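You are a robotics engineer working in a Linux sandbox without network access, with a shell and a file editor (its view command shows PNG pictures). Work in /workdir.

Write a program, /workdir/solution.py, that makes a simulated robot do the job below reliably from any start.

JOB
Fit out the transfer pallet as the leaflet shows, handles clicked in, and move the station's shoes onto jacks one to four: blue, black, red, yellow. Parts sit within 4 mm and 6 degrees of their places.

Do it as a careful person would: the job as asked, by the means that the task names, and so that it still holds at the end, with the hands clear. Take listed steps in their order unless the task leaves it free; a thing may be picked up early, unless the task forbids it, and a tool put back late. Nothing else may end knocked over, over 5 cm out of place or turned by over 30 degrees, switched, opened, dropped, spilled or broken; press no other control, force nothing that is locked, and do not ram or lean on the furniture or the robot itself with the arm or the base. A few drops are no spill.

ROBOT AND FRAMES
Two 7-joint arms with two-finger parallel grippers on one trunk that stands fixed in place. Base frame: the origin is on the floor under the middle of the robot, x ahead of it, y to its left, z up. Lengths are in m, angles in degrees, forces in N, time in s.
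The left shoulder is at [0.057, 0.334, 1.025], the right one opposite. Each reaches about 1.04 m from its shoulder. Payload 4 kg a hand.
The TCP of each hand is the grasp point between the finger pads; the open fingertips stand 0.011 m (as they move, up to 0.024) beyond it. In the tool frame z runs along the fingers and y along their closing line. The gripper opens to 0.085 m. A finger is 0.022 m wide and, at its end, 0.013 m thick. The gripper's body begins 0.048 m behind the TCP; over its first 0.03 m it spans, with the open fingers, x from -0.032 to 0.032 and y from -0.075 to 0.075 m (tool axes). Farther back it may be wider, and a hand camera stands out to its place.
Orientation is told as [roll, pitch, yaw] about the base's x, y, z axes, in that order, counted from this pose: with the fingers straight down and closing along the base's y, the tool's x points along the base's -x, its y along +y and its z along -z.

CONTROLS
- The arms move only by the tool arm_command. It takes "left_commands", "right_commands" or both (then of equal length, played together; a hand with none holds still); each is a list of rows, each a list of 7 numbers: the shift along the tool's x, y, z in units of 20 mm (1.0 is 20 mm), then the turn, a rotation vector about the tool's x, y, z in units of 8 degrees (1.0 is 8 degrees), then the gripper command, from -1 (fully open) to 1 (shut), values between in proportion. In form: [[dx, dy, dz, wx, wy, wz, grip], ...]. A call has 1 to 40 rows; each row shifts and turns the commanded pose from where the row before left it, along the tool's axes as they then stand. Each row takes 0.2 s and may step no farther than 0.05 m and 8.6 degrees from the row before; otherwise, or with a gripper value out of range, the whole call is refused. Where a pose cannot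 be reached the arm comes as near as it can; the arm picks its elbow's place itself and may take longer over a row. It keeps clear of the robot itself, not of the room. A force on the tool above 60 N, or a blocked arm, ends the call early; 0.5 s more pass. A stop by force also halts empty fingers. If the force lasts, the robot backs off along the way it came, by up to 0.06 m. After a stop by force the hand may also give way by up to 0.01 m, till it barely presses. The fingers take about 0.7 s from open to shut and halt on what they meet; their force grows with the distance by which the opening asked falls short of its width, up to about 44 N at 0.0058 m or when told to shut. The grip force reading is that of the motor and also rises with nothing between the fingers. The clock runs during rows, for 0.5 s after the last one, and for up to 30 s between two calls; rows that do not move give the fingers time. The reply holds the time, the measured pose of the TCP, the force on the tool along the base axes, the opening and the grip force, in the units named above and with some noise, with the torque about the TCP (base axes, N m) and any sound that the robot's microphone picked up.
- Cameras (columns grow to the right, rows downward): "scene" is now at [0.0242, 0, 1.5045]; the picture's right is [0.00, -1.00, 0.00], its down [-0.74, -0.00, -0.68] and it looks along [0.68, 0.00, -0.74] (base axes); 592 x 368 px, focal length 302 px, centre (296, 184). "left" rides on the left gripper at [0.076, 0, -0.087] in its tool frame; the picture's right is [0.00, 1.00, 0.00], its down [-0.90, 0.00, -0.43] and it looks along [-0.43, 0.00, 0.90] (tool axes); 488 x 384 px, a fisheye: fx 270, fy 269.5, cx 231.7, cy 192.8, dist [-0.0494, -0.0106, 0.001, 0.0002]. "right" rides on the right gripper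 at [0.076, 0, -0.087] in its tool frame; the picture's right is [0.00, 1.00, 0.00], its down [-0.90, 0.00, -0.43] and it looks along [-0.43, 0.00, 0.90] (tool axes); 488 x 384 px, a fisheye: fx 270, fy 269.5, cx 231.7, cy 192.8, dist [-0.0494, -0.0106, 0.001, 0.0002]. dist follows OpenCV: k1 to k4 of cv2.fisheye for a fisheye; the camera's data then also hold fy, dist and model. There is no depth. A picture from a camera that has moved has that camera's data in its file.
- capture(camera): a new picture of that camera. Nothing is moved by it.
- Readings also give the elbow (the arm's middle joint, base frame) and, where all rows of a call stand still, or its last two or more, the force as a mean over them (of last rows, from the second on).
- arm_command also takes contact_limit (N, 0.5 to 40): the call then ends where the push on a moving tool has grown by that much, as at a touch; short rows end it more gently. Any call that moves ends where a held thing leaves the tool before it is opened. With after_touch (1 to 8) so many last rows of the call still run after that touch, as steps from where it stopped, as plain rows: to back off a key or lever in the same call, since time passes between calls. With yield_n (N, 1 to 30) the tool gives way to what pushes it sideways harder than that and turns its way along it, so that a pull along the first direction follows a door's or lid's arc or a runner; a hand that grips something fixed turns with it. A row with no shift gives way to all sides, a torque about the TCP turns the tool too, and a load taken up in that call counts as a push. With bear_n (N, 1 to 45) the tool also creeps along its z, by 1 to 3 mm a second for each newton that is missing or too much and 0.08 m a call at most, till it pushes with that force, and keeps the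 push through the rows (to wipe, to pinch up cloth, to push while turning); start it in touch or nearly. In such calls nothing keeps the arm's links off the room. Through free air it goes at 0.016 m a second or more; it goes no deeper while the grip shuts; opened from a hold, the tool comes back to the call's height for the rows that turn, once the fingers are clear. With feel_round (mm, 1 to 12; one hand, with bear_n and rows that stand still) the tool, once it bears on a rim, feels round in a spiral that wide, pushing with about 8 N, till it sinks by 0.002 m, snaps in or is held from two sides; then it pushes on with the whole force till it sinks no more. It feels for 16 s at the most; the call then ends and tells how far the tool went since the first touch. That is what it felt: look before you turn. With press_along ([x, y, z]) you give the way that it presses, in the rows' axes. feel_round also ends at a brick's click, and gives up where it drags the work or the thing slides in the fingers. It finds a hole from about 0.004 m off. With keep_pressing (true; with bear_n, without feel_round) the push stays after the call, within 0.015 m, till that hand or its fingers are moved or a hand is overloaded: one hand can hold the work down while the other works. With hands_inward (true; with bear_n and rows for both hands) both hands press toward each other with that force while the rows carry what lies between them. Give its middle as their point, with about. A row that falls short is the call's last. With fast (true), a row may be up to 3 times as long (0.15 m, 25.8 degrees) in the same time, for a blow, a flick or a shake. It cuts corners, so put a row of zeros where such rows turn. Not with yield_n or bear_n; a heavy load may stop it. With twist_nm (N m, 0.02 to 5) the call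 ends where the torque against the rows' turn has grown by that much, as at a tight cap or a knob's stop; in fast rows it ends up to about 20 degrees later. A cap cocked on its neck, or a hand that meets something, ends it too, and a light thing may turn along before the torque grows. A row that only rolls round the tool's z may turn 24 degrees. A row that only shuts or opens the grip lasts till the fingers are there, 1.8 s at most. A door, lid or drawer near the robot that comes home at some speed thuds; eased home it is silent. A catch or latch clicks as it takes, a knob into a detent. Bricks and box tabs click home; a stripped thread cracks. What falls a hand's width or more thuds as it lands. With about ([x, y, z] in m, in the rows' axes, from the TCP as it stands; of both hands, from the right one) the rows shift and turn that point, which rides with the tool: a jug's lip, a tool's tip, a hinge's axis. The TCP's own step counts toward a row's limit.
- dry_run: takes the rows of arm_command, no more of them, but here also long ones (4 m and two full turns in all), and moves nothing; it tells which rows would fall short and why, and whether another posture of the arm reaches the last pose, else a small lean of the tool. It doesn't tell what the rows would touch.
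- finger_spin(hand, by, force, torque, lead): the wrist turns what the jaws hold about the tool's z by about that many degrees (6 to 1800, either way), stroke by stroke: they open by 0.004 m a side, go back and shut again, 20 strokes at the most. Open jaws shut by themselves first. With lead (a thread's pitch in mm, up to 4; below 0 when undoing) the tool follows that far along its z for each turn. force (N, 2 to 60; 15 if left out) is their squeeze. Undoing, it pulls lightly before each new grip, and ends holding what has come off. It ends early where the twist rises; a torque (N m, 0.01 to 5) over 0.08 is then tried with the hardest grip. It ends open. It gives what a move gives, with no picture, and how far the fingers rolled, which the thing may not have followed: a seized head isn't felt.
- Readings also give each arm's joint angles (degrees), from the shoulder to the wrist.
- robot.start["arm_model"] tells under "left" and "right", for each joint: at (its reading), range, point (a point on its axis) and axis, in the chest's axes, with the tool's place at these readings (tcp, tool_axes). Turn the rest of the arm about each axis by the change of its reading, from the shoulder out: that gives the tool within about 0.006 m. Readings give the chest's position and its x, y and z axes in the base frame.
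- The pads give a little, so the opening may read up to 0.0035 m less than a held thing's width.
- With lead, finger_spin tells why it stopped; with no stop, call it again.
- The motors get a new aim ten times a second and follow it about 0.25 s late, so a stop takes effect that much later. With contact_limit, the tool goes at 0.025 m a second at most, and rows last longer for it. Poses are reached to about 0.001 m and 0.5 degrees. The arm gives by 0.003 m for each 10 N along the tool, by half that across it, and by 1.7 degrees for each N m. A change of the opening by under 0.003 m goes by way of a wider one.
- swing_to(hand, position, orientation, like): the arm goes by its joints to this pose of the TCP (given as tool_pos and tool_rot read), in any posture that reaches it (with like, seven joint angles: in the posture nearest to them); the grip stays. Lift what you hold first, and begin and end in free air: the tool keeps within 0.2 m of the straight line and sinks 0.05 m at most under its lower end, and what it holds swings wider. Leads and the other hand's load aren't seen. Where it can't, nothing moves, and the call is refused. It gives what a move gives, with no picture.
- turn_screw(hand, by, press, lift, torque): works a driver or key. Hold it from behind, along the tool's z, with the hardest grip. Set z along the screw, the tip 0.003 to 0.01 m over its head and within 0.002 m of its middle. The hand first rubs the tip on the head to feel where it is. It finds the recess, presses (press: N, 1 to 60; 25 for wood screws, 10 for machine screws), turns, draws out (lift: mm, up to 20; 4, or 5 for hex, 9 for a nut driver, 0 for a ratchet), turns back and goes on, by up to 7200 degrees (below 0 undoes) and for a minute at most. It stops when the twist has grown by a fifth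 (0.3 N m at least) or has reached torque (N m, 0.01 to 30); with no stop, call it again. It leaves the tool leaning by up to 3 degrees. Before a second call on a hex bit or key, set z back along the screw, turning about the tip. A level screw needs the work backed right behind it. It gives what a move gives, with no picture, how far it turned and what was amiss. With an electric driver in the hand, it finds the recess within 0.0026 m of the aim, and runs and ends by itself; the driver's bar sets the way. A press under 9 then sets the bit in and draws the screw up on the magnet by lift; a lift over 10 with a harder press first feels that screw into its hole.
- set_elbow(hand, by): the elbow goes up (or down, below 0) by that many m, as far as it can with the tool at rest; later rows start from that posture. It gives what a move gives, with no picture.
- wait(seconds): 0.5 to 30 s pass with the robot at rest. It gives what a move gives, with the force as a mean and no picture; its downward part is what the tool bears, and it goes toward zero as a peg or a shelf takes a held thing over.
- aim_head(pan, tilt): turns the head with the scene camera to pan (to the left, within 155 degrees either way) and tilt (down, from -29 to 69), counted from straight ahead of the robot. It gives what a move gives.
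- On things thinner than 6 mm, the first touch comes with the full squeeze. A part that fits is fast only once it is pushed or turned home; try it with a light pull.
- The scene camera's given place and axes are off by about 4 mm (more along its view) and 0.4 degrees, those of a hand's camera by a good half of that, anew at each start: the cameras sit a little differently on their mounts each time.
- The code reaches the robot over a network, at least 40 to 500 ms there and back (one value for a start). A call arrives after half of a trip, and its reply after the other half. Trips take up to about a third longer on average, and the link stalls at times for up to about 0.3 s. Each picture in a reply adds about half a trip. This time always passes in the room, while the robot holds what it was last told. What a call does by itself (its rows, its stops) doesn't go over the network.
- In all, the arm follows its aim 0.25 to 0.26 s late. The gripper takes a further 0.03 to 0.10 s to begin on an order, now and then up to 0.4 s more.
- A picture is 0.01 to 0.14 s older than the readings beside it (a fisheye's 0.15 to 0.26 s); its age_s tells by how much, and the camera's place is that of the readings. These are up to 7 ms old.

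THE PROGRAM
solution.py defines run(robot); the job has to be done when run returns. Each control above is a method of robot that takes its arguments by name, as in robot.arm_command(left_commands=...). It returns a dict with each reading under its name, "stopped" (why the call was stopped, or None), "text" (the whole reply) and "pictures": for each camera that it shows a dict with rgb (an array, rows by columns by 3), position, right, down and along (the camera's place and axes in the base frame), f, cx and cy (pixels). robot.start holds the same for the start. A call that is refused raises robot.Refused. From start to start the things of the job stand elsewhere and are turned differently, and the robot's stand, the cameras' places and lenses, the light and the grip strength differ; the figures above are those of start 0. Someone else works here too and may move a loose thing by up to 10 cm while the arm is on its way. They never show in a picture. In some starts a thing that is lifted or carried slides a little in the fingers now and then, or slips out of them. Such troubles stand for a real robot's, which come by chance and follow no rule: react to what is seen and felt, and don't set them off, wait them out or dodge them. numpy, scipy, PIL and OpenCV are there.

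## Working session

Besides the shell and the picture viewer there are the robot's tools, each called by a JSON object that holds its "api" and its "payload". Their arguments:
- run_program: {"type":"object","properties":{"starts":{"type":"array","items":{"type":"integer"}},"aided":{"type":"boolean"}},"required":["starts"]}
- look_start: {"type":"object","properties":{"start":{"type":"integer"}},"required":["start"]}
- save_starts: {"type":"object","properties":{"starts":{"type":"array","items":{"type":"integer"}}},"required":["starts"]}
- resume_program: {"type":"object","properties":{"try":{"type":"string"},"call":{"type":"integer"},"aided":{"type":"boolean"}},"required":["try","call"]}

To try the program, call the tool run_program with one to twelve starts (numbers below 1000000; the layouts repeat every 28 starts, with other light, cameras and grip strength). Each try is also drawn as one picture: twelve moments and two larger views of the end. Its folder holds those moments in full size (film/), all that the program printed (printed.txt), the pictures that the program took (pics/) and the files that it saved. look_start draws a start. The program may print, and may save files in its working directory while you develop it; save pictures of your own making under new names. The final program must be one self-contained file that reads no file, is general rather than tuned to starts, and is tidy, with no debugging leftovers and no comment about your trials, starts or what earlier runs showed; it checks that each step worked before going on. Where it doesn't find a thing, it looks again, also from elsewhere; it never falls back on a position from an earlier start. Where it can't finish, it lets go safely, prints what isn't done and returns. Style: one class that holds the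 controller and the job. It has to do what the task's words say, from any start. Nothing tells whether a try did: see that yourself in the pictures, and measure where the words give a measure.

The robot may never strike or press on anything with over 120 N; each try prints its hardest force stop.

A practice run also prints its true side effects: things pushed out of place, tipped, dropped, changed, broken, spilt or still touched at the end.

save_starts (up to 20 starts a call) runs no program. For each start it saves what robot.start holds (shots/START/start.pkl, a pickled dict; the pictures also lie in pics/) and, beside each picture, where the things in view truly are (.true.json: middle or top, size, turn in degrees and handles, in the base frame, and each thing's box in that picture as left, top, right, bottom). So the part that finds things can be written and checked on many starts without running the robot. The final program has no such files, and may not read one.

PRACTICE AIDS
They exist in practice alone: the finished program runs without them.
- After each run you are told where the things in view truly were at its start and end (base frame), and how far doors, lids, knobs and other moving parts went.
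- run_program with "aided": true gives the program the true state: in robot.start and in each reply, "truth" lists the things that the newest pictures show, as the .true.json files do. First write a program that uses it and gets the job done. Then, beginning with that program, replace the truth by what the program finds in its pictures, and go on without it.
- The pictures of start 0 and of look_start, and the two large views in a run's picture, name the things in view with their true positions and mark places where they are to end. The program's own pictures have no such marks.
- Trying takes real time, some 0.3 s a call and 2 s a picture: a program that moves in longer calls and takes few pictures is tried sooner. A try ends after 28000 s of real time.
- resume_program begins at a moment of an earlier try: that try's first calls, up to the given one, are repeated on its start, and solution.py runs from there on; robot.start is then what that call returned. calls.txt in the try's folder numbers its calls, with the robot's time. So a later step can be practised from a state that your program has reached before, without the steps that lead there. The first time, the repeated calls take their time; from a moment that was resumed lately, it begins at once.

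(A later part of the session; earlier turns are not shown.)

{"api": "run_program", "payload": {"starts": [250,251,252,253,254,255,256,257,258,259]}}

```text
start 250: the program ran to its end; ended at 872 s after 438 calls; force stops 0; side effects: none; picture: runs/031_start250/film.png
truly, at the start (base frame, m): jack post middle [0.629, 0.342, 0.774], turned 122.0 degrees; toe rest middle [0.519, -0.082, 0.788], turned -62.0 degrees; jack post middle [0.548, 0.271, 0.774], turned 87.0 degrees; toe rest middle [0.528, -0.334, 0.788], turned -120.0 degrees; jack post middle [0.593, 0.06, 0.778], turned -90.0 degrees; toe rest middle [0.646, -0.451, 0.788], turned -88.0 degrees; jack post middle [0.593, -0.01, 0.778], turned -90.0 degrees; toe rest middle [0.545, -0.204, 0.788], turned 115.0 degrees; small lasted shoe middle [0.745, 0.284, 0.774], turned -146.0 degrees; small lasted shoe middle [0.759, 0.131, 0.828], turned 180.0 degrees; small lasted shoe middle [0.759, 0.043, 0.828], turned 180.0 degrees; small lasted shoe middle [0.759, -0.045, 0.828], turned 180.0 degrees; pallet handle middle [0.593, -0.355, 0.774], turned 0.0 degrees; pallet handle middle [0.593, -0.48, 0.774], turned 0.0 degrees
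truly, at the end (base frame, m): toe rest middle [0.702, -0.214, 0.798], turned 90.0 degrees; jack post middle [0.818, -0.301, 0.784], turned 90.0 degrees; toe rest middle [0.702, -0.389, 0.798], turned 92.0 degrees; jack post middle [0.818, -0.389, 0.784], turned -91.0 degrees; toe rest middle [0.702, -0.476, 0.798], turned -90.0 degrees; jack post middle [0.818, -0.477, 0.784], turned -90.0 degrees; toe rest middle [0.702, -0.3, 0.798], turned -90.0 degrees; small lasted shoe middle [0.759, -0.387, 0.841], turned 179.0 degrees; small lasted shoe middle [0.759, -0.21, 0.841], turned 179.0 degrees; small lasted shoe middle [0.759, -0.475, 0.841], turned 179.0 degrees; small lasted shoe middle [0.759, -0.3, 0.841], turned 180.0 degrees; pallet handle middle [0.76, -0.148, 0.781], turned 90.0 degrees; pallet handle middle [0.76, -0.542, 0.781], turned -90.0 degrees; scrap tray middle [0.645, 0.8, 0.755], turned -90.0 degrees
The pallet is fitted out.

start 251: the program ran to its end; ended at 960 s after 500 calls; force stops 0; side effects: none; picture: runs/031_start251/film.png
truly, at the start (base frame, m): jack post middle [0.575, 0.459, 0.774], turned 119.0 degrees; toe rest middle [0.529, 0.259, 0.788], turned 64.0 degrees; jack post middle [0.593, 0.33, 0.778], turned -90.0 degrees; toe rest middle [0.541, 0.002, 0.788], turned 150.0 degrees; jack post middle [0.593, 0.26, 0.778], turned -90.0 degrees; toe rest middle [0.639, -0.112, 0.788], turned 122.0 degrees; jack post middle [0.548, 0.136, 0.774], turned 60.0 degrees; toe rest middle [0.556, -0.165, 0.788], turned -20.0 degrees; small lasted shoe middle [0.712, 0.546, 0.765], turned -1.0 degrees; small lasted shoe middle [0.759, 0.331, 0.828], turned 180.0 degrees; small lasted shoe middle [0.759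, 0.243, 0.828], turned 180.0 degrees; small lasted shoe middle [0.759, 0.155, 0.828], turned 180.0 degrees; pallet handle middle [0.593, -0.155, 0.774], turned 0.0 degrees; pallet handle middle [0.593, -0.28, 0.774], turned 0.0 degrees; transfer pallet middle [0.76, -0.145, 0.752], turned -90.0 degrees
truly, at the end (base frame, m): jack post middle [0.818, -0.014, 0.784], turned -90.0 degrees; toe rest middle [0.702, -0.013, 0.798], turned 90.0 degrees; toe rest middle [0.702, -0.101, 0.798], turned 90.0 degrees; toe rest middle [0.702, -0.189, 0.798], turned -90.0 degrees; jack post middle [0.818, -0.277, 0.784], turned 90.0 degrees; toe rest middle [0.702, -0.278, 0.798], turned 90.0 degrees; small lasted shoe middle [0.759, -0.187, 0.841], turned -180.0 degrees; small lasted shoe middle [0.759, -0.011, 0.841], turned 179.0 degrees; small lasted shoe middle [0.758, -0.277, 0.841], turned -178.0 degrees; small lasted shoe middle [0.76, -0.096, 0.841], turned 177.0 degrees; pallet handle middle [0.76, 0.052, 0.781], turned -90.0 degrees; pallet handle middle [0.76, -0.342, 0.781], turned -90.0 degrees
The pallet is fitted out.

start 252: the program ran to its end; ended at 2288 s after 1018 calls; force stops 0; side effects: none; picture: runs/031_start252/film.png
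truly, at the start (base frame, m): jack post middle [0.593, 0.455, 0.774], turned 14.0 degrees; toe rest middle [0.525, -0.123, 0.788], turned 36.0 degrees; jack post middle [0.593, 0.28, 0.778], turned -90.0 degrees; toe rest middle [0.554, 0.344, 0.788], turned 145.0 degrees; jack post middle [0.593, 0.21, 0.778], turned -90.0 degrees; toe rest middle [0.544, -0.376, 0.788], turned -138.0 degrees; jack post middle [0.593, 0.14, 0.778], turned -90.0 degrees; toe rest middle [0.527, 0.104, 0.788], turned 41.0 degrees; small lasted shoe middle [0.811, 0.449, 0.763], turned -136.0 degrees; small lasted shoe middle [0.759, 0.281, 0.828], turned 180.0 degrees; small lasted shoe middle [0.759, 0.193, 0.828], turned 180.0 degrees; small lasted shoe middle [0.759, 0.105, 0.828], turned 180.0 degrees; pallet handle middle [0.593, -0.205, 0.774], turned 0.0 degrees; pallet handle middle [0.593, -0.33, 0.774], turned 0.0 degrees
truly, at the end (base frame, m): jack post middle [0.818, -0.063, 0.784], turned 89.0 degrees; toe rest middle [0.702, -0.151, 0.798], turned 89.0 degrees; toe rest middle [0.702, -0.239, 0.798], turned 90.0 degrees; jack post middle [0.818, -0.24, 0.784], turned -90.0 degrees; toe rest middle [0.702, -0.326, 0.798], turned -90.0 degrees; jack post middle [0.818, -0.327, 0.784], turned -90.0 degrees; toe rest middle [0.702, -0.063, 0.798], turned -91.0 degrees; small lasted shoe middle [0.759, -0.237, 0.841], turned 179.0 degrees; small lasted shoe middle [0.758, -0.059, 0.841], turned 178.0 degrees; small lasted shoe middle [0.759, -0.325, 0.841], turned -180.0 degrees; small lasted shoe middle [0.759, -0.146, 0.841], turned 177.0 degrees; pallet handle middle [0.76, 0.002, 0.781], turned -90.0 degrees; pallet handle middle [0.76, -0.392, 0.781], turned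 90.0 degrees; scrap tray middle [0.645, 0.95, 0.755], turned -90.0 degrees
Setback: the rest has slid in the fingers
Setback: the rest has slid in the fingers
Setback: the rest has slid in the fingers
Setback: the rest has slid in the fingers
Setback: the rest has slid in the fingers
Setback: the rest has slid in the fingers
Setback: the rest has slid in the fingers
Setback: the rest has slid in the fingers
Setback: the rest has slid in the fingers
Setback: the rest has slid in the fingers
Setback: the rest has slid in the fingers
Setback: the rest has slid in the fingers
Setback: the rest has slid in the fingers
Setback: the rest has slid in the fingers
Setback: the rest has slid in the fingers
Setback: the rest has slid in the fingers
Setback: the rest has slid in the fingers
Setback: the rest has slid in the fingers
Setback: the rest has slid in the fingers
Setback: the rest has slid in the fingers
Setback: the rest has slid in the fingers
Setback: the rest has slid in the fingers
Setback: the rest does not go into its place
Setback: the rest has slid in the fingers
Setback: the rest has slid in the fingers
Setback: the rest has slid in the fingers
The pallet is fitted out.

start 253: the program ran to its end; ended at 1052 s after 504 calls; force stops 0; side effects: none; picture: runs/031_start253/film.png
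truly, at the start (base frame, m): jack post middle [0.545, 0.23, 0.774], turned -175.0 degrees; toe rest middle [0.551, -0.088, 0.788], turned 168.0 degrees; jack post middle [0.67, 0.437, 0.774], turned -92.0 degrees; toe rest middle [0.539, -0.216, 0.788], turned -82.0 degrees; jack post middle [0.551, 0.411, 0.774], turned -124.0 degrees; toe rest middle [0.546, -0.385, 0.788], turned -113.0 degrees; jack post middle [0.593, 0.09, 0.778], turned -90.0 degrees; toe rest middle [0.555, -0.051, 0.788], turned -172.0 degrees; small lasted shoe middle [0.763, 0.381, 0.774], turned -104.0 degrees; small lasted shoe middle [0.759, 0.231, 0.828], turned 180.0 degrees; small lasted shoe middle [0.759, 0.143, 0.828], turned 180.0 degrees; small lasted shoe middle [0.759, 0.055, 0.828], turned 180.0 degrees; pallet handle middle [0.593, -0.255, 0.774], turned 0.0 degrees; pallet handle middle [0.593, -0.38, 0.774], turned 0.0 degrees
truly, at the end (base frame, m): jack post middle [0.817, -0.289, 0.784], turned 89.0 degrees; toe rest middle [0.701, -0.201, 0.798], turned -90.0 degrees; jack post middle [0.818, -0.113, 0.784], turned -90.0 degrees; toe rest middle [0.701, -0.289, 0.798], turned -90.0 degrees; toe rest middle [0.703, -0.376, 0.798], turned 90.0 degrees; jack post middle [0.818, -0.377, 0.784], turned -90.0 degrees; toe rest middle [0.704, -0.113, 0.798], turned 90.0 degrees; small lasted shoe middle [0.758, -0.285, 0.841], turned 178.0 degrees; small lasted shoe middle [0.76, -0.11, 0.841], turned 178.0 degrees; small lasted shoe middle [0.759, -0.374, 0.841], turned 180.0 degrees; small lasted shoe middle [0.759, -0.198, 0.841], turned 179.0 degrees; pallet handle middle [0.76, -0.048, 0.781], turned -90.0 degrees; pallet handle middle [0.76, -0.442, 0.781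], turned 90.0 degrees; scrap tray middle [0.645, 0.9, 0.755], turned -90.0 degrees
The pallet is fitted out.

start 254: the program ran to its end; ended at 1720 s after 838 calls; force stops 0; side effects: none; picture: runs/031_start254/film.png
truly, at the start (base frame, m): jack post middle [0.658, 0.333, 0.774], turned 153.0 degrees; toe rest middle [0.633, -0.122, 0.788], turned -29.0 degrees; jack post middle [0.569, 0.284, 0.774], turned 162.0 degrees; toe rest middle [0.523, -0.345, 0.788], turned -69.0 degrees; jack post middle [0.55, 0.117, 0.774], turned -141.0 degrees; toe rest middle [0.633, -0.288, 0.788], turned 166.0 degrees; jack post middle [0.552, -0.102, 0.774], turned 162.0 degrees; toe rest middle [0.548, -0.392, 0.788], turned 60.0 degrees; small lasted shoe middle [0.749, 0.283, 0.771], turned -64.0 degrees; small lasted shoe middle [0.759, 0.131, 0.828], turned 180.0 degrees; small lasted shoe middle [0.759, 0.043, 0.828], turned 180.0 degrees; small lasted shoe middle [0.759, -0.045, 0.828], turned 180.0 degrees; pallet handle middle [0.593, -0.355, 0.774], turned 0.0 degrees; pallet handle middle [0.593, -0.48, 0.774], turned 0.0 degrees; transfer pallet middle [0.76, -0.345, 0.752], turned -90.0 degrees
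truly, at the end (base frame, m): jack post middle [0.818, -0.213, 0.784], turned -90.0 degrees; toe rest middle [0.702, -0.213, 0.798], turned -90.0 degrees; jack post middle [0.818, -0.301, 0.784], turned 90.0 degrees; toe rest middle [0.702, -0.477, 0.798], turned 90.0 degrees; jack post middle [0.818, -0.389, 0.784], turned 90.0 degrees; toe rest middle [0.702, -0.301, 0.798], turned -90.0 degrees; jack post middle [0.818, -0.477, 0.784], turned -90.0 degrees; toe rest middle [0.702, -0.388, 0.798], turned -91.0 degrees; small lasted shoe middle [0.759, -0.387, 0.841], turned -180.0 degrees; small lasted shoe middle [0.758, -0.211, 0.841], turned 180.0 degrees; small lasted shoe middle [0.759, -0.474, 0.841], turned 180.0 degrees; small lasted shoe middle [0.759, -0.299, 0.841], turned 179.0 degrees; pallet handle middle [0.76, -0.148, 0.781], turned 90.0 degrees; pallet handle middle [0.76, -0.542, 0.781], turned 90.0 degrees; scrap tray middle [0.645, 0.8, 0.755], turned -90.0 degrees
Setback: the post has left the right hand
Setback: the rest has left the right hand
Setback: the rest is not where it was
The pallet is fitted out.

start 255: the program ran to its end; ended at 1083 s after 562 calls; force stops 0; side effects: none; picture: runs/031_start255/film.png
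truly, at the start (base frame, m): jack post middle [0.593, 0.3, 0.778], turned -90.0 degrees; toe rest middle [0.638, -0.16, 0.788], turned -39.0 degrees; jack post middle [0.593, 0.23, 0.778], turned -90.0 degrees; toe rest middle [0.531, 0.183, 0.788], turned -65.0 degrees; jack post middle [0.61, 0.429, 0.774], turned -175.0 degrees; toe rest middle [0.549, -0.337, 0.788], turned 16.0 degrees; jack post middle [0.593, 0.09, 0.778], turned -90.0 degrees; toe rest middle [0.527, 0.03, 0.788], turned -15.0 degrees; small lasted shoe middle [0.825, 0.425, 0.772], turned 20.0 degrees; small lasted shoe middle [0.759, 0.231, 0.828], turned 180.0 degrees; small lasted shoe middle [0.759, 0.143, 0.828], turned 180.0 degrees; small lasted shoe middle [0.759, 0.055, 0.828], turned 180.0 degrees; pallet handle middle [0.593, -0.255, 0.774], turned 0.0 degrees; pallet handle middle [0.593, -0.38, 0.774], turned 0.0 degrees; transfer pallet middle [0.76, -0.245, 0.752], turned -90.0 degrees
truly, at the end (base frame, m): toe rest middle [0.702, -0.289, 0.798], turned 89.0 degrees; jack post middle [0.818, -0.289, 0.784], turned -90.0 degrees; toe rest middle [0.703, -0.113, 0.798], turned -90.0 degrees; jack post middle [0.818, -0.113, 0.784], turned 89.0 degrees; toe rest middle [0.702, -0.376, 0.798], turned -90.0 degrees; jack post middle [0.817, -0.377, 0.784], turned -90.0 degrees; toe rest middle [0.702, -0.201, 0.798], turned 90.0 degrees; small lasted shoe middle [0.759, -0.288, 0.841], turned -179.0 degrees; small lasted shoe middle [0.759, -0.111, 0.841], turned 180.0 degrees; small lasted shoe middle [0.759, -0.375, 0.841], turned -180.0 degrees; small lasted shoe middle [0.759, -0.198, 0.841], turned 179.0 degrees; pallet handle middle [0.76, -0.048, 0.781], turned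 -90.0 degrees; pallet handle middle [0.76, -0.442, 0.781], turned -90.0 degrees; scrap tray middle [0.645, 0.9, 0.755], turned -90.0 degrees
The pallet is fitted out.

start 256: the program ran to its end; ended at 2630 s after 1242 calls; force stops 0; side effects: none; picture: runs/031_start256/film.png
truly, at the start (base frame, m): jack post middle [0.593, 0.35, 0.778], turned -90.0 degrees; toe rest middle [0.629, 0.012, 0.788], turned 104.0 degrees; jack post middle [0.593, 0.28, 0.778], turned -90.0 degrees; toe rest middle [0.532, -0.066, 0.788], turned -97.0 degrees; jack post middle [0.593, 0.21, 0.778], turned -90.0 degrees; toe rest middle [0.535, -0.36, 0.788], turned 168.0 degrees; jack post middle [0.586, 0.418, 0.774], turned -126.0 degrees; toe rest middle [0.556, -0.116, 0.788], turned 108.0 degrees; small lasted shoe middle [0.84, 0.507, 0.763], turned 164.0 degrees; small lasted shoe middle [0.759, 0.281, 0.828], turned 180.0 degrees; small lasted shoe middle [0.759, 0.193, 0.828], turned 180.0 degrees; small lasted shoe middle [0.759, 0.105, 0.828], turned 180.0 degrees; pallet handle middle [0.593, -0.205, 0.774], turned 0.0 degrees; pallet handle middle [0.593, -0.33, 0.774], turned 0.0 degrees; transfer pallet middle [0.76, -0.195, 0.752], turned -90.0 degrees
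truly, at the end (base frame, m): jack post middle [0.818, -0.151, 0.784], turned -89.0 degrees; toe rest middle [0.702, -0.062, 0.798], turned 90.0 degrees; toe rest middle [0.702, -0.151, 0.798], turned -90.0 degrees; jack post middle [0.818, -0.326, 0.784], turned -90.0 degrees; toe rest middle [0.702, -0.327, 0.798], turned -90.0 degrees; toe rest middle [0.702, -0.239, 0.798], turned 90.0 degrees; small lasted shoe middle [0.759, -0.238, 0.841], turned 180.0 degrees; small lasted shoe middle [0.759, -0.062, 0.841], turned -179.0 degrees; small lasted shoe middle [0.759, -0.324, 0.841], turned 179.0 degrees; small lasted shoe middle [0.759, -0.149, 0.841], turned 179.0 degrees; pallet handle middle [0.76, 0.002, 0.781], turned -90.0 degrees; pallet handle middle [0.76, -0.392, 0.781], turned 90.0 degrees
Setback: the handle has left the right hand
Setback: the handle has left the left hand
Setback: the post is not where it was
Setback: the rest has left the right hand
Setback: the blue has left the left hand
Setback: the yellow has left the left hand
Setback: the blue has slid in the fingers
Setback: the blue has slid in the fingers
Setback: something near the black has moved
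Setback: the yellow is not where it was
Setback: the left hand met something on its way to the yellow
Setback: the right hand did not get where it was sent
The pallet is fitted out.

start 257: the program ran to its end; ended at 2182 s after 1056 calls; force stops 0; side effects: none; picture: runs/031_start257/film.png
truly, at the start (base frame, m): jack post middle [0.593, 0.25, 0.778], turned -90.0 degrees; toe rest middle [0.551, -0.058, 0.788], turned 169.0 degrees; jack post middle [0.593, 0.18, 0.778], turned -90.0 degrees; toe rest middle [0.554, -0.491, 0.788], turned 27.0 degrees; jack post middle [0.593, 0.11, 0.778], turned -90.0 degrees; toe rest middle [0.526, -0.006, 0.788], turned 60.0 degrees; jack post middle [0.626, 0.329, 0.774], turned -165.0 degrees; toe rest middle [0.524, -0.316, 0.788], turned 92.0 degrees; small lasted shoe middle [0.786, 0.393, 0.769], turned 43.0 degrees; small lasted shoe middle [0.759, 0.181, 0.828], turned 180.0 degrees; small lasted shoe middle [0.759, 0.093, 0.828], turned 180.0 degrees; small lasted shoe middle [0.759, 0.005, 0.828], turned 180.0 degrees; pallet handle middle [0.593, -0.305, 0.774], turned 0.0 degrees; pallet handle middle [0.593, -0.43, 0.774], turned 0.0 degrees; transfer pallet middle [0.76, -0.295, 0.752], turned -90.0 degrees
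truly, at the end (base frame, m): jack post middle [0.818, -0.163, 0.784], turned 90.0 degrees; toe rest middle [0.702, -0.251, 0.798], turned -90.0 degrees; toe rest middle [0.703, -0.427, 0.798], turned -91.0 degrees; jack post middle [0.818, -0.427, 0.784], turned -90.0 degrees; toe rest middle [0.702, -0.163, 0.798], turned -90.0 degrees; jack post middle [0.818, -0.339, 0.784], turned 90.0 degrees; toe rest middle [0.702, -0.339, 0.798], turned 90.0 degrees; small lasted shoe middle [0.76, -0.338, 0.841], turned -179.0 degrees; small lasted shoe middle [0.76, -0.161, 0.841], turned 180.0 degrees; small lasted shoe middle [0.759, -0.425, 0.841], turned 180.0 degrees; small lasted shoe middle [0.76, -0.25, 0.841], turned -180.0 degrees; pallet handle middle [0.76, -0.098, 0.781], turned 90.0 degrees; pallet handle middle [0.76, -0.492, 0.781], turned 90.0 degrees; scrap tray middle [0.645, 0.85, 0.755], turned -90.0 degrees
Setback: the post has left the right hand
Setback: the blue has slid in the fingers
Setback: the blue has slid in the fingers
Setback: the red has left the left hand
Setback: the red has slid in the fingers
Setback: the red is not where it was
Setback: the red is not where it was
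Setback: the red is not where it was
The pallet is fitted out.

start 258: the program ran to its end; ended at 1468 s after 703 calls; force stops 0; side effects: none; picture: runs/031_start258/film.png
truly, at the start (base frame, m): jack post middle [0.543, 0.313, 0.774], turned -155.0 degrees; toe rest middle [0.541, -0.193, 0.788], turned -168.0 degrees; jack post middle [0.593, 0.23, 0.778], turned -90.0 degrees; toe rest middle [0.542, -0.053, 0.788], turned 74.0 degrees; jack post middle [0.639, 0.396, 0.774], turned 26.0 degrees; toe rest middle [0.537, -0.296, 0.788], turned -160.0 degrees; jack post middle [0.543, 0.077, 0.774], turned -1.0 degrees; toe rest middle [0.64, -0.335, 0.788], turned 94.0 degrees; small lasted shoe middle [0.769, 0.392, 0.772], turned -167.0 degrees; small lasted shoe middle [0.759, 0.231, 0.828], turned 180.0 degrees; small lasted shoe middle [0.759, 0.143, 0.828], turned 180.0 degrees; small lasted shoe middle [0.759, 0.055, 0.828], turned 180.0 degrees; pallet handle middle [0.593, -0.255, 0.774], turned 0.0 degrees; pallet handle middle [0.593, -0.38, 0.774], turned 0.0 degrees; transfer pallet middle [0.76, -0.245, 0.752], turned -90.0 degrees
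truly, at the end (base frame, m): toe rest middle [0.702, -0.2, 0.798], turned -89.0 degrees; jack post middle [0.818, -0.289, 0.784], turned -90.0 degrees; toe rest middle [0.701, -0.113, 0.798], turned -90.0 degrees; toe rest middle [0.702, -0.288, 0.798], turned -89.0 degrees; jack post middle [0.818, -0.377, 0.784], turned -90.0 degrees; toe rest middle [0.702, -0.377, 0.798], turned 91.0 degrees; small lasted shoe middle [0.76, -0.287, 0.841], turned -180.0 degrees; small lasted shoe middle [0.759, -0.111, 0.841], turned 179.0 degrees; small lasted shoe middle [0.759, -0.374, 0.841], turned 179.0 degrees; small lasted shoe middle [0.759, -0.199, 0.841], turned 179.0 degrees; pallet handle middle [0.76, -0.048, 0.781], turned 90.0 degrees; pallet handle middle [0.76, -0.442, 0.781], turned -90.0 degrees; scrap tray middle [0.645, 0.9, 0.755], turned -90.0 degrees
Setback: the red has slid in the fingers
Setback: the right hand did not get where it was sent
The pallet is fitted out.

start 259: the program ran to its end; ended at 1365 s after 673 calls; force stops 0; side effects: none; picture: runs/031_start259/film.png
truly, at the start (base frame, m): jack post middle [0.593, 0.3, 0.778], turned -90.0 degrees; toe rest middle [0.644, 0.227, 0.788], turned 96.0 degrees; jack post middle [0.695, 0.436, 0.774], turned 103.0 degrees; toe rest middle [0.526, 0.042, 0.788], turned 158.0 degrees; jack post middle [0.593, 0.16, 0.778], turned -90.0 degrees; toe rest middle [0.527, 0.115, 0.788], turned 149.0 degrees; jack post middle [0.593, 0.09, 0.778], turned -90.0 degrees; toe rest middle [0.52, -0.239, 0.788], turned 129.0 degrees; small lasted shoe middle [0.839, 0.429, 0.765], turned -51.0 degrees; small lasted shoe middle [0.759, 0.231, 0.828], turned 180.0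 degrees; small lasted shoe middle [0.759, 0.143, 0.828], turned 180.0 degrees; small lasted shoe middle [0.759, 0.055, 0.828], turned 180.0 degrees; pallet handle middle [0.593, -0.255, 0.774], turned 0.0 degrees; pallet handle middle [0.593, -0.38, 0.774], turned 0.0 degrees
truly, at the end (base frame, m): toe rest middle [0.702, -0.113, 0.798], turned 90.0 degrees; jack post middle [0.818, -0.113, 0.784], turned -90.0 degrees; toe rest middle [0.703, -0.289, 0.798], turned -90.0 degrees; jack post middle [0.818, -0.288, 0.784], turned -90.0 degrees; toe rest middle [0.702, -0.201, 0.798], turned -88.0 degrees; jack post middle [0.818, -0.377, 0.784], turned -91.0 degrees; toe rest middle [0.702, -0.377, 0.798], turned 90.0 degrees; small lasted shoe middle [0.759, -0.286, 0.841], turned 179.0 degrees; small lasted shoe middle [0.759, -0.111, 0.841], turned -180.0 degrees; small lasted shoe middle [0.759, -0.373, 0.841], turned 178.0 degrees; small lasted shoe middle [0.76, -0.198, 0.841], turned 179.0 degrees; pallet handle middle [0.76, -0.048, 0.781], turned 90.0 degrees; pallet handle middle [0.76, -0.442, 0.781], turned 90.0 degrees; scrap tray middle [0.645, 0.9, 0.755], turned -90.0 degrees
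The pallet is fitted out.
```

View /workdir/runs/031_start252/film.png

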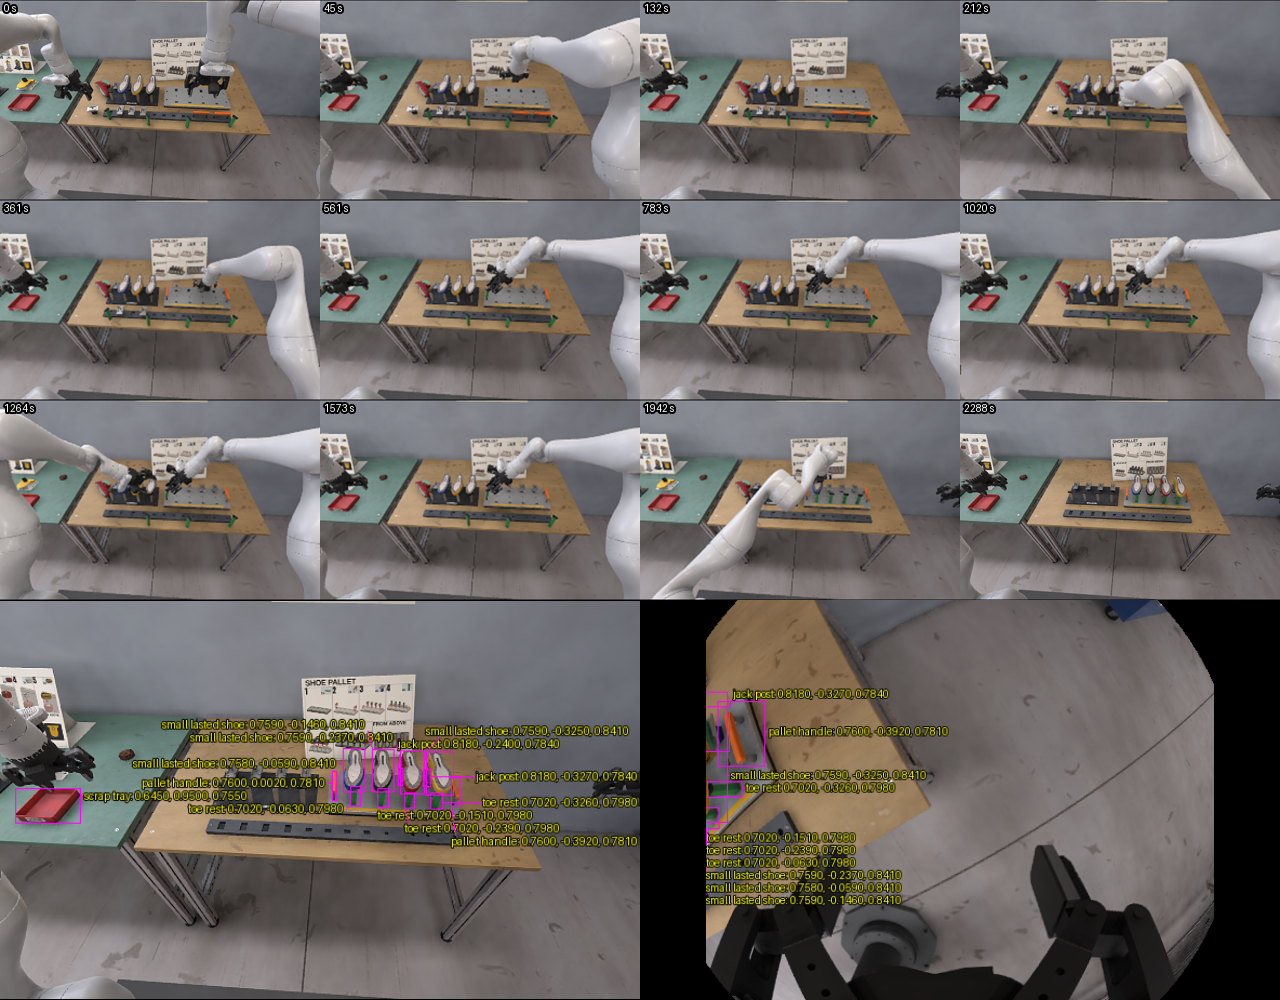

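```bash
cd /workdir && ls runs/031_start252 && ls runs/031_start252/pics | wc -l && cat dev/sh.sh && head -c 1500 runs/031_start252/calls.txt && cat dev/trace.py
```

```text
calls.txt
film
film.png
pics
printed.txt
solution.py
560
#!/bin/bash
# sh.sh run from to : log lines between two call numbers
awk -v a=$2 -v b=$3 '{ if (match($0,/#[0-9]+/)) n=substr($0,RSTART+1,RLENGTH-1)+0; else if (match($0,/pic [0-9]+/)) n=substr($0,RSTART+4,RLENGTH-4)+0; if (n>=a && n<=b) print }' /workdir/runs/$1/log.txt | grep -v "refit" | sed 's/^ *//; s/hold vs grip //; s/arm_command ! //' | cut -c1-${4:-150}
1 6.3 s arm_command
2 13.2 s arm_command
3 14.2 s wait
4 14.3 s capture
5 16.5 s arm_command
6 17.6 s wait
7 17.7 s capture
8 20.5 s arm_command
9 21.6 s wait
10 21.6 s capture
11 24.9 s arm_command
12 26.0 s wait
13 26.1 s capture
14 28.7 s arm_command
15 29.8 s wait
16 29.9 s capture
17 33.9 s arm_command
18 36.0 s arm_command
19 37.0 s wait
20 37.1 s capture
21 39.2 s arm_command
22 40.3 s wait
23 40.4 s capture
24 43.6 s arm_command
25 44.7 s wait
26 44.8 s capture
27 46.8 s arm_command
28 47.9 s wait
29 48.0 s capture
30 56.9 s arm_command
31 58.0 s wait
32 58.1 s capture
33 61.2 s arm_command
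34 62.3 s wait
35 62.4 s capture
36 65.9 s arm_command
37 67.0 s wait
38 67.1 s capture
39 69.3 s arm_command
40 70.4 s wait
41 70.5 s capture
42 74.8 s arm_command
43 80.7 s arm_command
44 81.8 s wait
45 81.9 s capture
46 86.9 s arm_command
47 88.0 s wait
48 88.1 s capture
49 92.1 s arm_command
50 93.2 s wait
51 93.3 s capture
52 95.7 s arm_command
53 96.8 s wait
54 96.9 s capture
55 131.5 s arm_command
56 134.9 s arm_command
57 136.3 s arm_command
58 137.4 s wait
59 137.5 s capture
60 138.6 s arm_command
61 142.0 s arm_command
62 143.1 s wait
63 143.2 s capture
64 144.2 s arm_command
65 145.6 s arm_command
66 146.7 s wait
67 146.8 s capture
68 149.0 s arm_command
69 150.1 s wait
70 150.2 s capture
71 154.2 s arm_command
72 155.2 s wait
73 155.3 s capture
74 160.2 s arm_command
75 161.3 s wait
76 163.3 s arm_command
77 164.4 s wait
78 166.6 s arm_command
79 168.0 s arm_command
80 
import pickle, time, base64, zlib, traceback
np.set_printoptions(precision=1, suppress=True, linewidth=220)
LOG = open('log.txt', 'w')
RESUME = None
STOP_AFTER = None
STATES = None
START = None
SETBACKS, MOST_SETBACKS_DEV, FLOOR = [], 18, {}


def log(*a):
    LOG.write(' '.join(str(v) for v in a) + '\n'); LOG.flush()


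def ypr(f):
    return Rotation.from_matrix(f[:3, :3]).as_euler('ZYX', degrees=True)


def vec(v, d=1):
    return '[' + ' '.join('%g' % (round(float(x), d) + 0) for x in v) + ']'


def show(f):
    return vec(f[:3, 3] * 1000, 0) + vec(ypr(f), 0)


def delta(a, b, axes=None):
    R = np.eye(3) if axes is None else axes[:3, :3]
    return vec((b - a)[:3, 3] @ R * 1000) + vec(np.degrees(spin_of(b[:3, :3] @ a[:3, :3].T)) @ R)


class Proxy:
    def __init__(s, robot):
        s.r, s.start, s.Refused, s.n, s.t, s.pic, s.truth = robot, robot.start, robot.Refused, 0, 0, None, None

    def __getattr__(s, name):
        def call(**k):
            s.n += 1
            rep = getattr(s.r, name)(**k)
            s.t = rep.get('t', s.t)
            if name == 'capture':
                s.pic, s.truth = rep['pictures'][k['camera']], rep.get('truth')
                for t in s.truth or []:
                    kind = next((w for w in TELLTALES if w in t['name']), None)
                    if kind and t['centre'][2] < 0.1 and all(np.linalg.norm(np.subtract(t['centre'], c)) > 0.1 for c in FLOOR.setdefault(kind, [])):
                        FLOOR[kind].append(t['centre']); log('  #%d FLOOR' % s.n, kind)
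            extra = [l for l in rep['text'].split('\n') if l and not l.startswith(('t:', 'left_', 'right_', 'chest', 'head', 'left joints', 'right joints', 'stops so'))]
            extra = [l for l in extra if 'as much as was asked' not in l and not l.startswith('hardest press')]
            if name != 'capture' and extra:
                log('      #%d' % s.n, name, '!', ' / '.join(extra)[:300])
            return rep
        return call


def nameof(shape):
    return next(n for n in ('handle', 'post', 'rest', 'pallet', 'station', 'rack', 'leaflet', 'leather', *SHOE_ORDER) if shape_of(n).corners is shape.corners)


DEPTH = [0]


def logged(plain, label):
    def tracked(views, shape, start, errors, axes=None):
        DEPTH[0] += 1
        try:
            seen = plain(views, shape, start, errors, axes)
        finally:
            DEPTH[0] -= 1
        if not DEPTH[0]:
            mid = pose(shape.middle)
            log('    ' + label, nameof(shape), 'pic', '+'.join(str(v.number) for v in views), 'm%.2f l%.2f c%.1f' % (seen.match, seen.like, seen.covered),
                'pads' if axes is not None else 'base', delta(start @ mid, seen.frame @ mid, axes), truth_of(nameof(shape), seen.frame @ mid) if axes is None else '')
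            for v in views:
                pickle.dump((v.number, nameof(shape), start, errors, axes, seen.frame, [(nameof(t.shape), t.frame) for t in JOB.things() if t.shape.corners is not shape.corners or t.frame is not start]), TRACKS); TRACKS.flush()
        return seen
    return tracked


track, follow = logged(track, 'track'), logged(follow, 'follow')


def truth_of(name, mid):
    T = [t for t in JOB.robot.truth or [] if kind_of(name) in t['name']]
    if not T:
        return ''
    t = min(T, key=lambda t: np.linalg.norm(mid[:3, 3] - t['centre']))
    return 'T%s y%g t%s' % (vec((mid[:3, 3] - t['centre']) * 1000), t['yaw'], t['tilt'])


TRACKS, LOOKS = open('tracks.pkl', 'wb'), open('looks.pkl', 'wb')


def wrap(name, describe=None, result=None, indent=1):
    plain = getattr(Job, name)

    def method(self, *a, **k):
        if describe:
            log('  ' * indent + '#%d t%.0f' % (self.robot.n, self.robot.t), name, describe(self, *a, **k))
        T = time.time()
        try:
            r = plain(self, *a, **k)
        except RuntimeError as e:
            if indent == 0:
                log('  SETBACK', e)
                SETBACKS.append(e)
                if len(SETBACKS) > MOST_SETBACKS_DEV:
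                    raise KeyboardInterrupt
            raise
        if result:
            log('  ' * indent + '#%d' % self.robot.n, name, '->', result(self, r, *a, **k), '(%.0fs)' % (time.time() - T) if time.time() - T > 3 else '')
        return r
    setattr(Job, name, method)


def tooldesc(hand, tool):
    z = tool[:3, 2]
    return 'tilt %.0f az %.0f str %.1f' % (np.degrees(np.arccos(np.clip(-z[2], -1, 1))), np.degrees(np.arctan2(z[1], z[0])), strain(hand, tool))


def gdesc(g):
    return 'at %s z %s y %s w %.0f o %.0f' % (vec(carry(g.frame, (0, 0, fingertip(g.width))) * 1000, 0), vec(g.frame[:3, 2]), vec(g.frame[:3, 1]), g.width * 1000, g.opening * 1000)


def senddesc(s, r, hand, poses, **k):
    return '%s n%d %s %s F%s w%.1f %s' % (hand, len(poses), 'ok' if r else 'STOP', vec(s.measured(hand)[:3, 3] * 1000, 1), vec(s.force(hand)), s.width(hand) * 1000, k.get('contact_limit', ''))


def snapshot(s):
    state = {k: v for k, v in vars(s).items() if k not in ('robot', 'reply', 'parts', 'fixtures')}
    state['parts'] = [{k: (getattr(v, 'warp', None) if k == 'seeming' else v) for k, v in vars(p).items() if k != 'shape'} for p in s.parts]
    state['fixtures'] = {n: {k: v for k, v in vars(f).items() if k != 'shape'} for n, f in s.fixtures.items()}
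    state['inland'] = s.inland.astype(np.float16)
    state['n'] = s.robot.n
    open('state%04d.z' % s.robot.n, 'wb').write(zlib.compress(pickle.dumps(state)))


step0, look0 = Job.step, Job.look


def step(s):
    for p in s.parts:
        if DROP and p.frame is None and 0 < p.searches < MOST_SEARCHES and len(FLOOR.get(p.kind, [])) > sum(q.searches >= MOST_SEARCHES for q in s.lost(p.kind)):
            p.searches = MOST_SEARCHES
    snapshot(s)
    if STOP_AFTER and s.robot.n > STOP_AFTER:
        raise KeyboardInterrupt
    return step0(s)


def look(s, camera):
    v = look0(s, camera)
    v.number = s.robot.n
    pickle.dump((v.number, {k: x for k, x in s.robot.pic.items() if k != 'rgb'}, camera, v.frame, v.gain, dict(s.aim), {h: s.width(h) for h in HANDS},
                 {h: s.reply[h + '_elbow'] for h in HANDS}, [(nameof(t.shape), t.frame) for t in s.things()], s.robot.truth, s.bench), LOOKS); LOOKS.flush()
    return v


Job.step, Job.look = step, look
VERBOSE = False
send0 = Job.send


DROP = 0
LUCK = np.random.default_rng()


def send(s, hand, poses, **k):
    if s.load(hand) and len(poses) > 9 and not k and np.ptp(poses[:, :2, 3], axis=0).max() > 0.08 and LUCK.random() < DROP * (2 if s.load(hand).kind == 'shoe' else 1):
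        cut = LUCK.integers(2, len(poses) - 1)
        send0(s, hand, poses[:cut])
        log('  #%d INJECT' % s.robot.n, show(s.load(hand).frame))
        rows = [[0] * 6 + [max(-1, 1 - 2 * (s.width(hand) + 0.014) / WIDEST)]] * 3 + [[0] * 6 + [1]] * 2
        s.take(s.robot.arm_command(**{hand + '_commands': rows}))
        s.feel_load(hand)
        poses = poses[cut:]
    r = send0(s, hand, poses, **k)
    if VERBOSE or not r:
        log('      #%d' % s.robot.n, senddesc(s, r, hand, poses, **k))
    return r


Job.send = send
wrap('unwind', lambda s, hand: '%s %s' % (hand, s.reply[hand + '_joint angles']), lambda s, r, hand: s.reply[hand + '_joint angles'], 2)
wrap('sight_load', None, lambda s, r, p: 'hold vs grip ' + delta(inverse(p.grip) @ pose(p.shape.middle), p.hold @ pose(p.shape.middle)) + ' ' + truth_of(p.name, p.frame @ pose(p.shape.middle)) + ' UNSURE' * bool(p.unsure), 2)
wrap('survey', lambda s: '', lambda s, r: '\n' + '\n'.join('     %s %s' % (nameof(t.shape), show(t.frame)) for t in s.things()), 0)
wrap('fetch', lambda s, p, plan: '%s %s cost %.1f ' % (p.name, show(p.frame), plan.cost) + ('%s %s %s' % (plan.hand, gdesc(plan.grip), tooldesc(plan.hand, p.frame @ plan.grip.frame)) if np.isfinite(plan.cost) else ''), None, 0)
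wrap('deliver', lambda s, p: p.name, None, 0)
wrap('search', lambda s, p: p.name, lambda s, r, p: ' '.join(q.name for q in s.parts if q.frame is None) + '| ' + (show(p.frame) if p.frame is not None else ''), 0)
wrap('check', lambda s: '', None, 0)
wrap('hand_over', lambda s, p, plan: 'cost %.1f %s' % (plan.cost, gdesc(plan.taking)))
wrap('set_down', lambda s, p, plan: 'cost %.1f %s %s %s' % (plan.cost, plan.target.base, show(plan.target.frame), tooldesc(p.hand, plan.target.frame @ inverse(p.hold))))
wrap('insert', None, lambda s, r, p, seat, *a: '%s %s' % (r, delta(seat, p.frame)), 2)
wrap('lose', lambda s, p: '%s %s' % (p.name, show(p.frame) if p.frame is not None else ''), None, 2)
wrap('abandon', lambda s, p: p.name)
wrap('let_go', lambda s, p: p.name, None, 2)
wrap('inspect', lambda s, p: p.name)
wrap('measure_load', None, lambda s, r, p: '%s hold vs grip %s %s bar %.2f' % (r, delta(inverse(p.grip) @ pose(p.shape.middle), p.hold @ pose(p.shape.middle)), truth_of(p.name, p.frame @ pose(p.shape.middle)), p.bar), 2)
wrap('press', lambda s, p: p.name, lambda s, r, p: p.clicked, 0)
wrap('push', lambda s, p, plan: '%s %s cost %.1f at %s %s %s' % (p.name, vec(plan.way * 1000, 0), plan.cost, vec(carry(plan.tool, (0, 0, 0.025)) * 1000, 0), plan.hand, tooldesc(plan.hand, plan.tool)))
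wrap('attach', None, lambda s, r, hand, p, g: 'grip force %s width %.1f bar %.2f' % (s.reply[hand + '_grasp_force'], s.width(hand) * 1000, p.bar), 2)
refit0 = Job.refit


def refit(s, views, name, errors):
    before = s.fixtures[name].frame
    r = refit0(s, views, name, errors)
    log('    refit', name, r, delta(before, s.fixtures[name].frame))
    return r


Job.refit = refit


def verdict(j):
    if not j.robot.truth:
        return
    T = j.robot.capture(camera='scene')['truth']
    y0 = round(j.fixtures['pallet'].frame[1, 3] / 0.05 - 0.1) * 0.05 + 0.005
    out = []
    for name, place in PLACES:
        mid = np.array([0.76, y0, 0.764]) + carry(place, shape_of(name).middle)
        own = [t for t in T if kind_of(name) in t['name']]
        if own:
            t = min(own, key=lambda t: np.linalg.norm(mid - t['centre']))
            d, yaw = np.linalg.norm(mid - t['centre']) * 1000, t['yaw'] % 90
            out.append('%s %.0f/%.0f/%s%s' % (name[:3], d, min(yaw, 90 - yaw), t['tilt'], '!' * bool(d > 4 or min(yaw, 90 - yaw) > 5 or t['tilt'] > 5)))
    log('VERDICT', ' '.join(out))


def run(robot):
    global JOB, RESUME, START
    if STATES:
        small = cv2.resize(robot.start['pictures']['scene']['rgb'], (12, 8), interpolation=cv2.INTER_AREA).astype(float)
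        _, START, RESUME = min(STATES, key=lambda s: np.abs(small - s[0]).sum())
    proxy = Proxy(robot)
    if 'left_tool_pos' not in robot.start:
        proxy.start = proxy.wait(seconds=0.5)
    JOB = j = Job(proxy)
    if RESUME:
        state = pickle.loads(zlib.decompress(base64.b64decode(RESUME)))
        for p, q in zip(j.parts, state.pop('parts')):
            vars(p).update(q)
            p.seeming = SimpleNamespace(**{**vars(p.shape), 'warp': p.seeming}) if np.shape(p.seeming)[1:] == (3,) else p.shape
        j.fixtures = {n: SimpleNamespace(shape=shape_of(n), **f) for n, f in state.pop('fixtures').items()}
        j.robot.n += state.pop('n')
        vars(j).update(state)
        j.inland = j.inland.astype(np.float32)
        if STATES:
            j.robot.n, j.aim = 0, {h: j.measured(h) for h in HANDS}
    T = time.time()
    try:
        globals().get('experiment', Job.run)(j)
    except KeyboardInterrupt:
        pass
    except Exception:
        log(traceback.format_exc())
        raise
    try:
        verdict(j)
    except Exception:
        log(traceback.format_exc())
    log('END calls %d t %.0f real %.0f cpu %.0f' % (j.robot.n, j.robot.t, time.time() - T, time.process_time()))
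```

```bash
cd /workdir && awk '$4=="capture" && $2>480 && $2<700 {printf "%s(%s) ", $1,$2}' runs/031_start252/calls.txt; echo; ls runs/031_start252/pics | sed -n 130,200p | grep png | tr '\n' ' '
```

```text
234(480.7) 239(490.4) 243(498.9) 247(504.9) 251(508.5) 254(511.8) 257(518.2) 262(531.5) 265(539.1) 268(545.5) 270(546.8) 274(556.9) 278(568.5) 281(576.4) 284(582.0) 286(583.4) 290(593.0) 294(604.5) 297(612.1) 300(618.5) 302(619.9) 306(629.8) 310(640.8) 313(649.0) 316(654.4) 318(655.7) 322(665.2) 326(676.1) 330(687.8) 333(694.6) 335(696.0) 
203_right.png 208_right.png 212_right.png 215_right.png 218_right.png 224_right.png 229_left.png 234_left.png 238_left.png 241_left.png 244_left.png 250_left.png 255_right.png 259_right.png 264_right.png 267_right.png 270_right.png 275_right.png 280_right.png 284_right.png 288_right.png 291_right.png 294_right.png 300_left.png 303_left.png 306_left.png 308_right.png 312_right.png 317_left.png 320_left.png 323_left.png 325_right.png 330_right.png 334_left.png 337_left.png 340_left.png 
```

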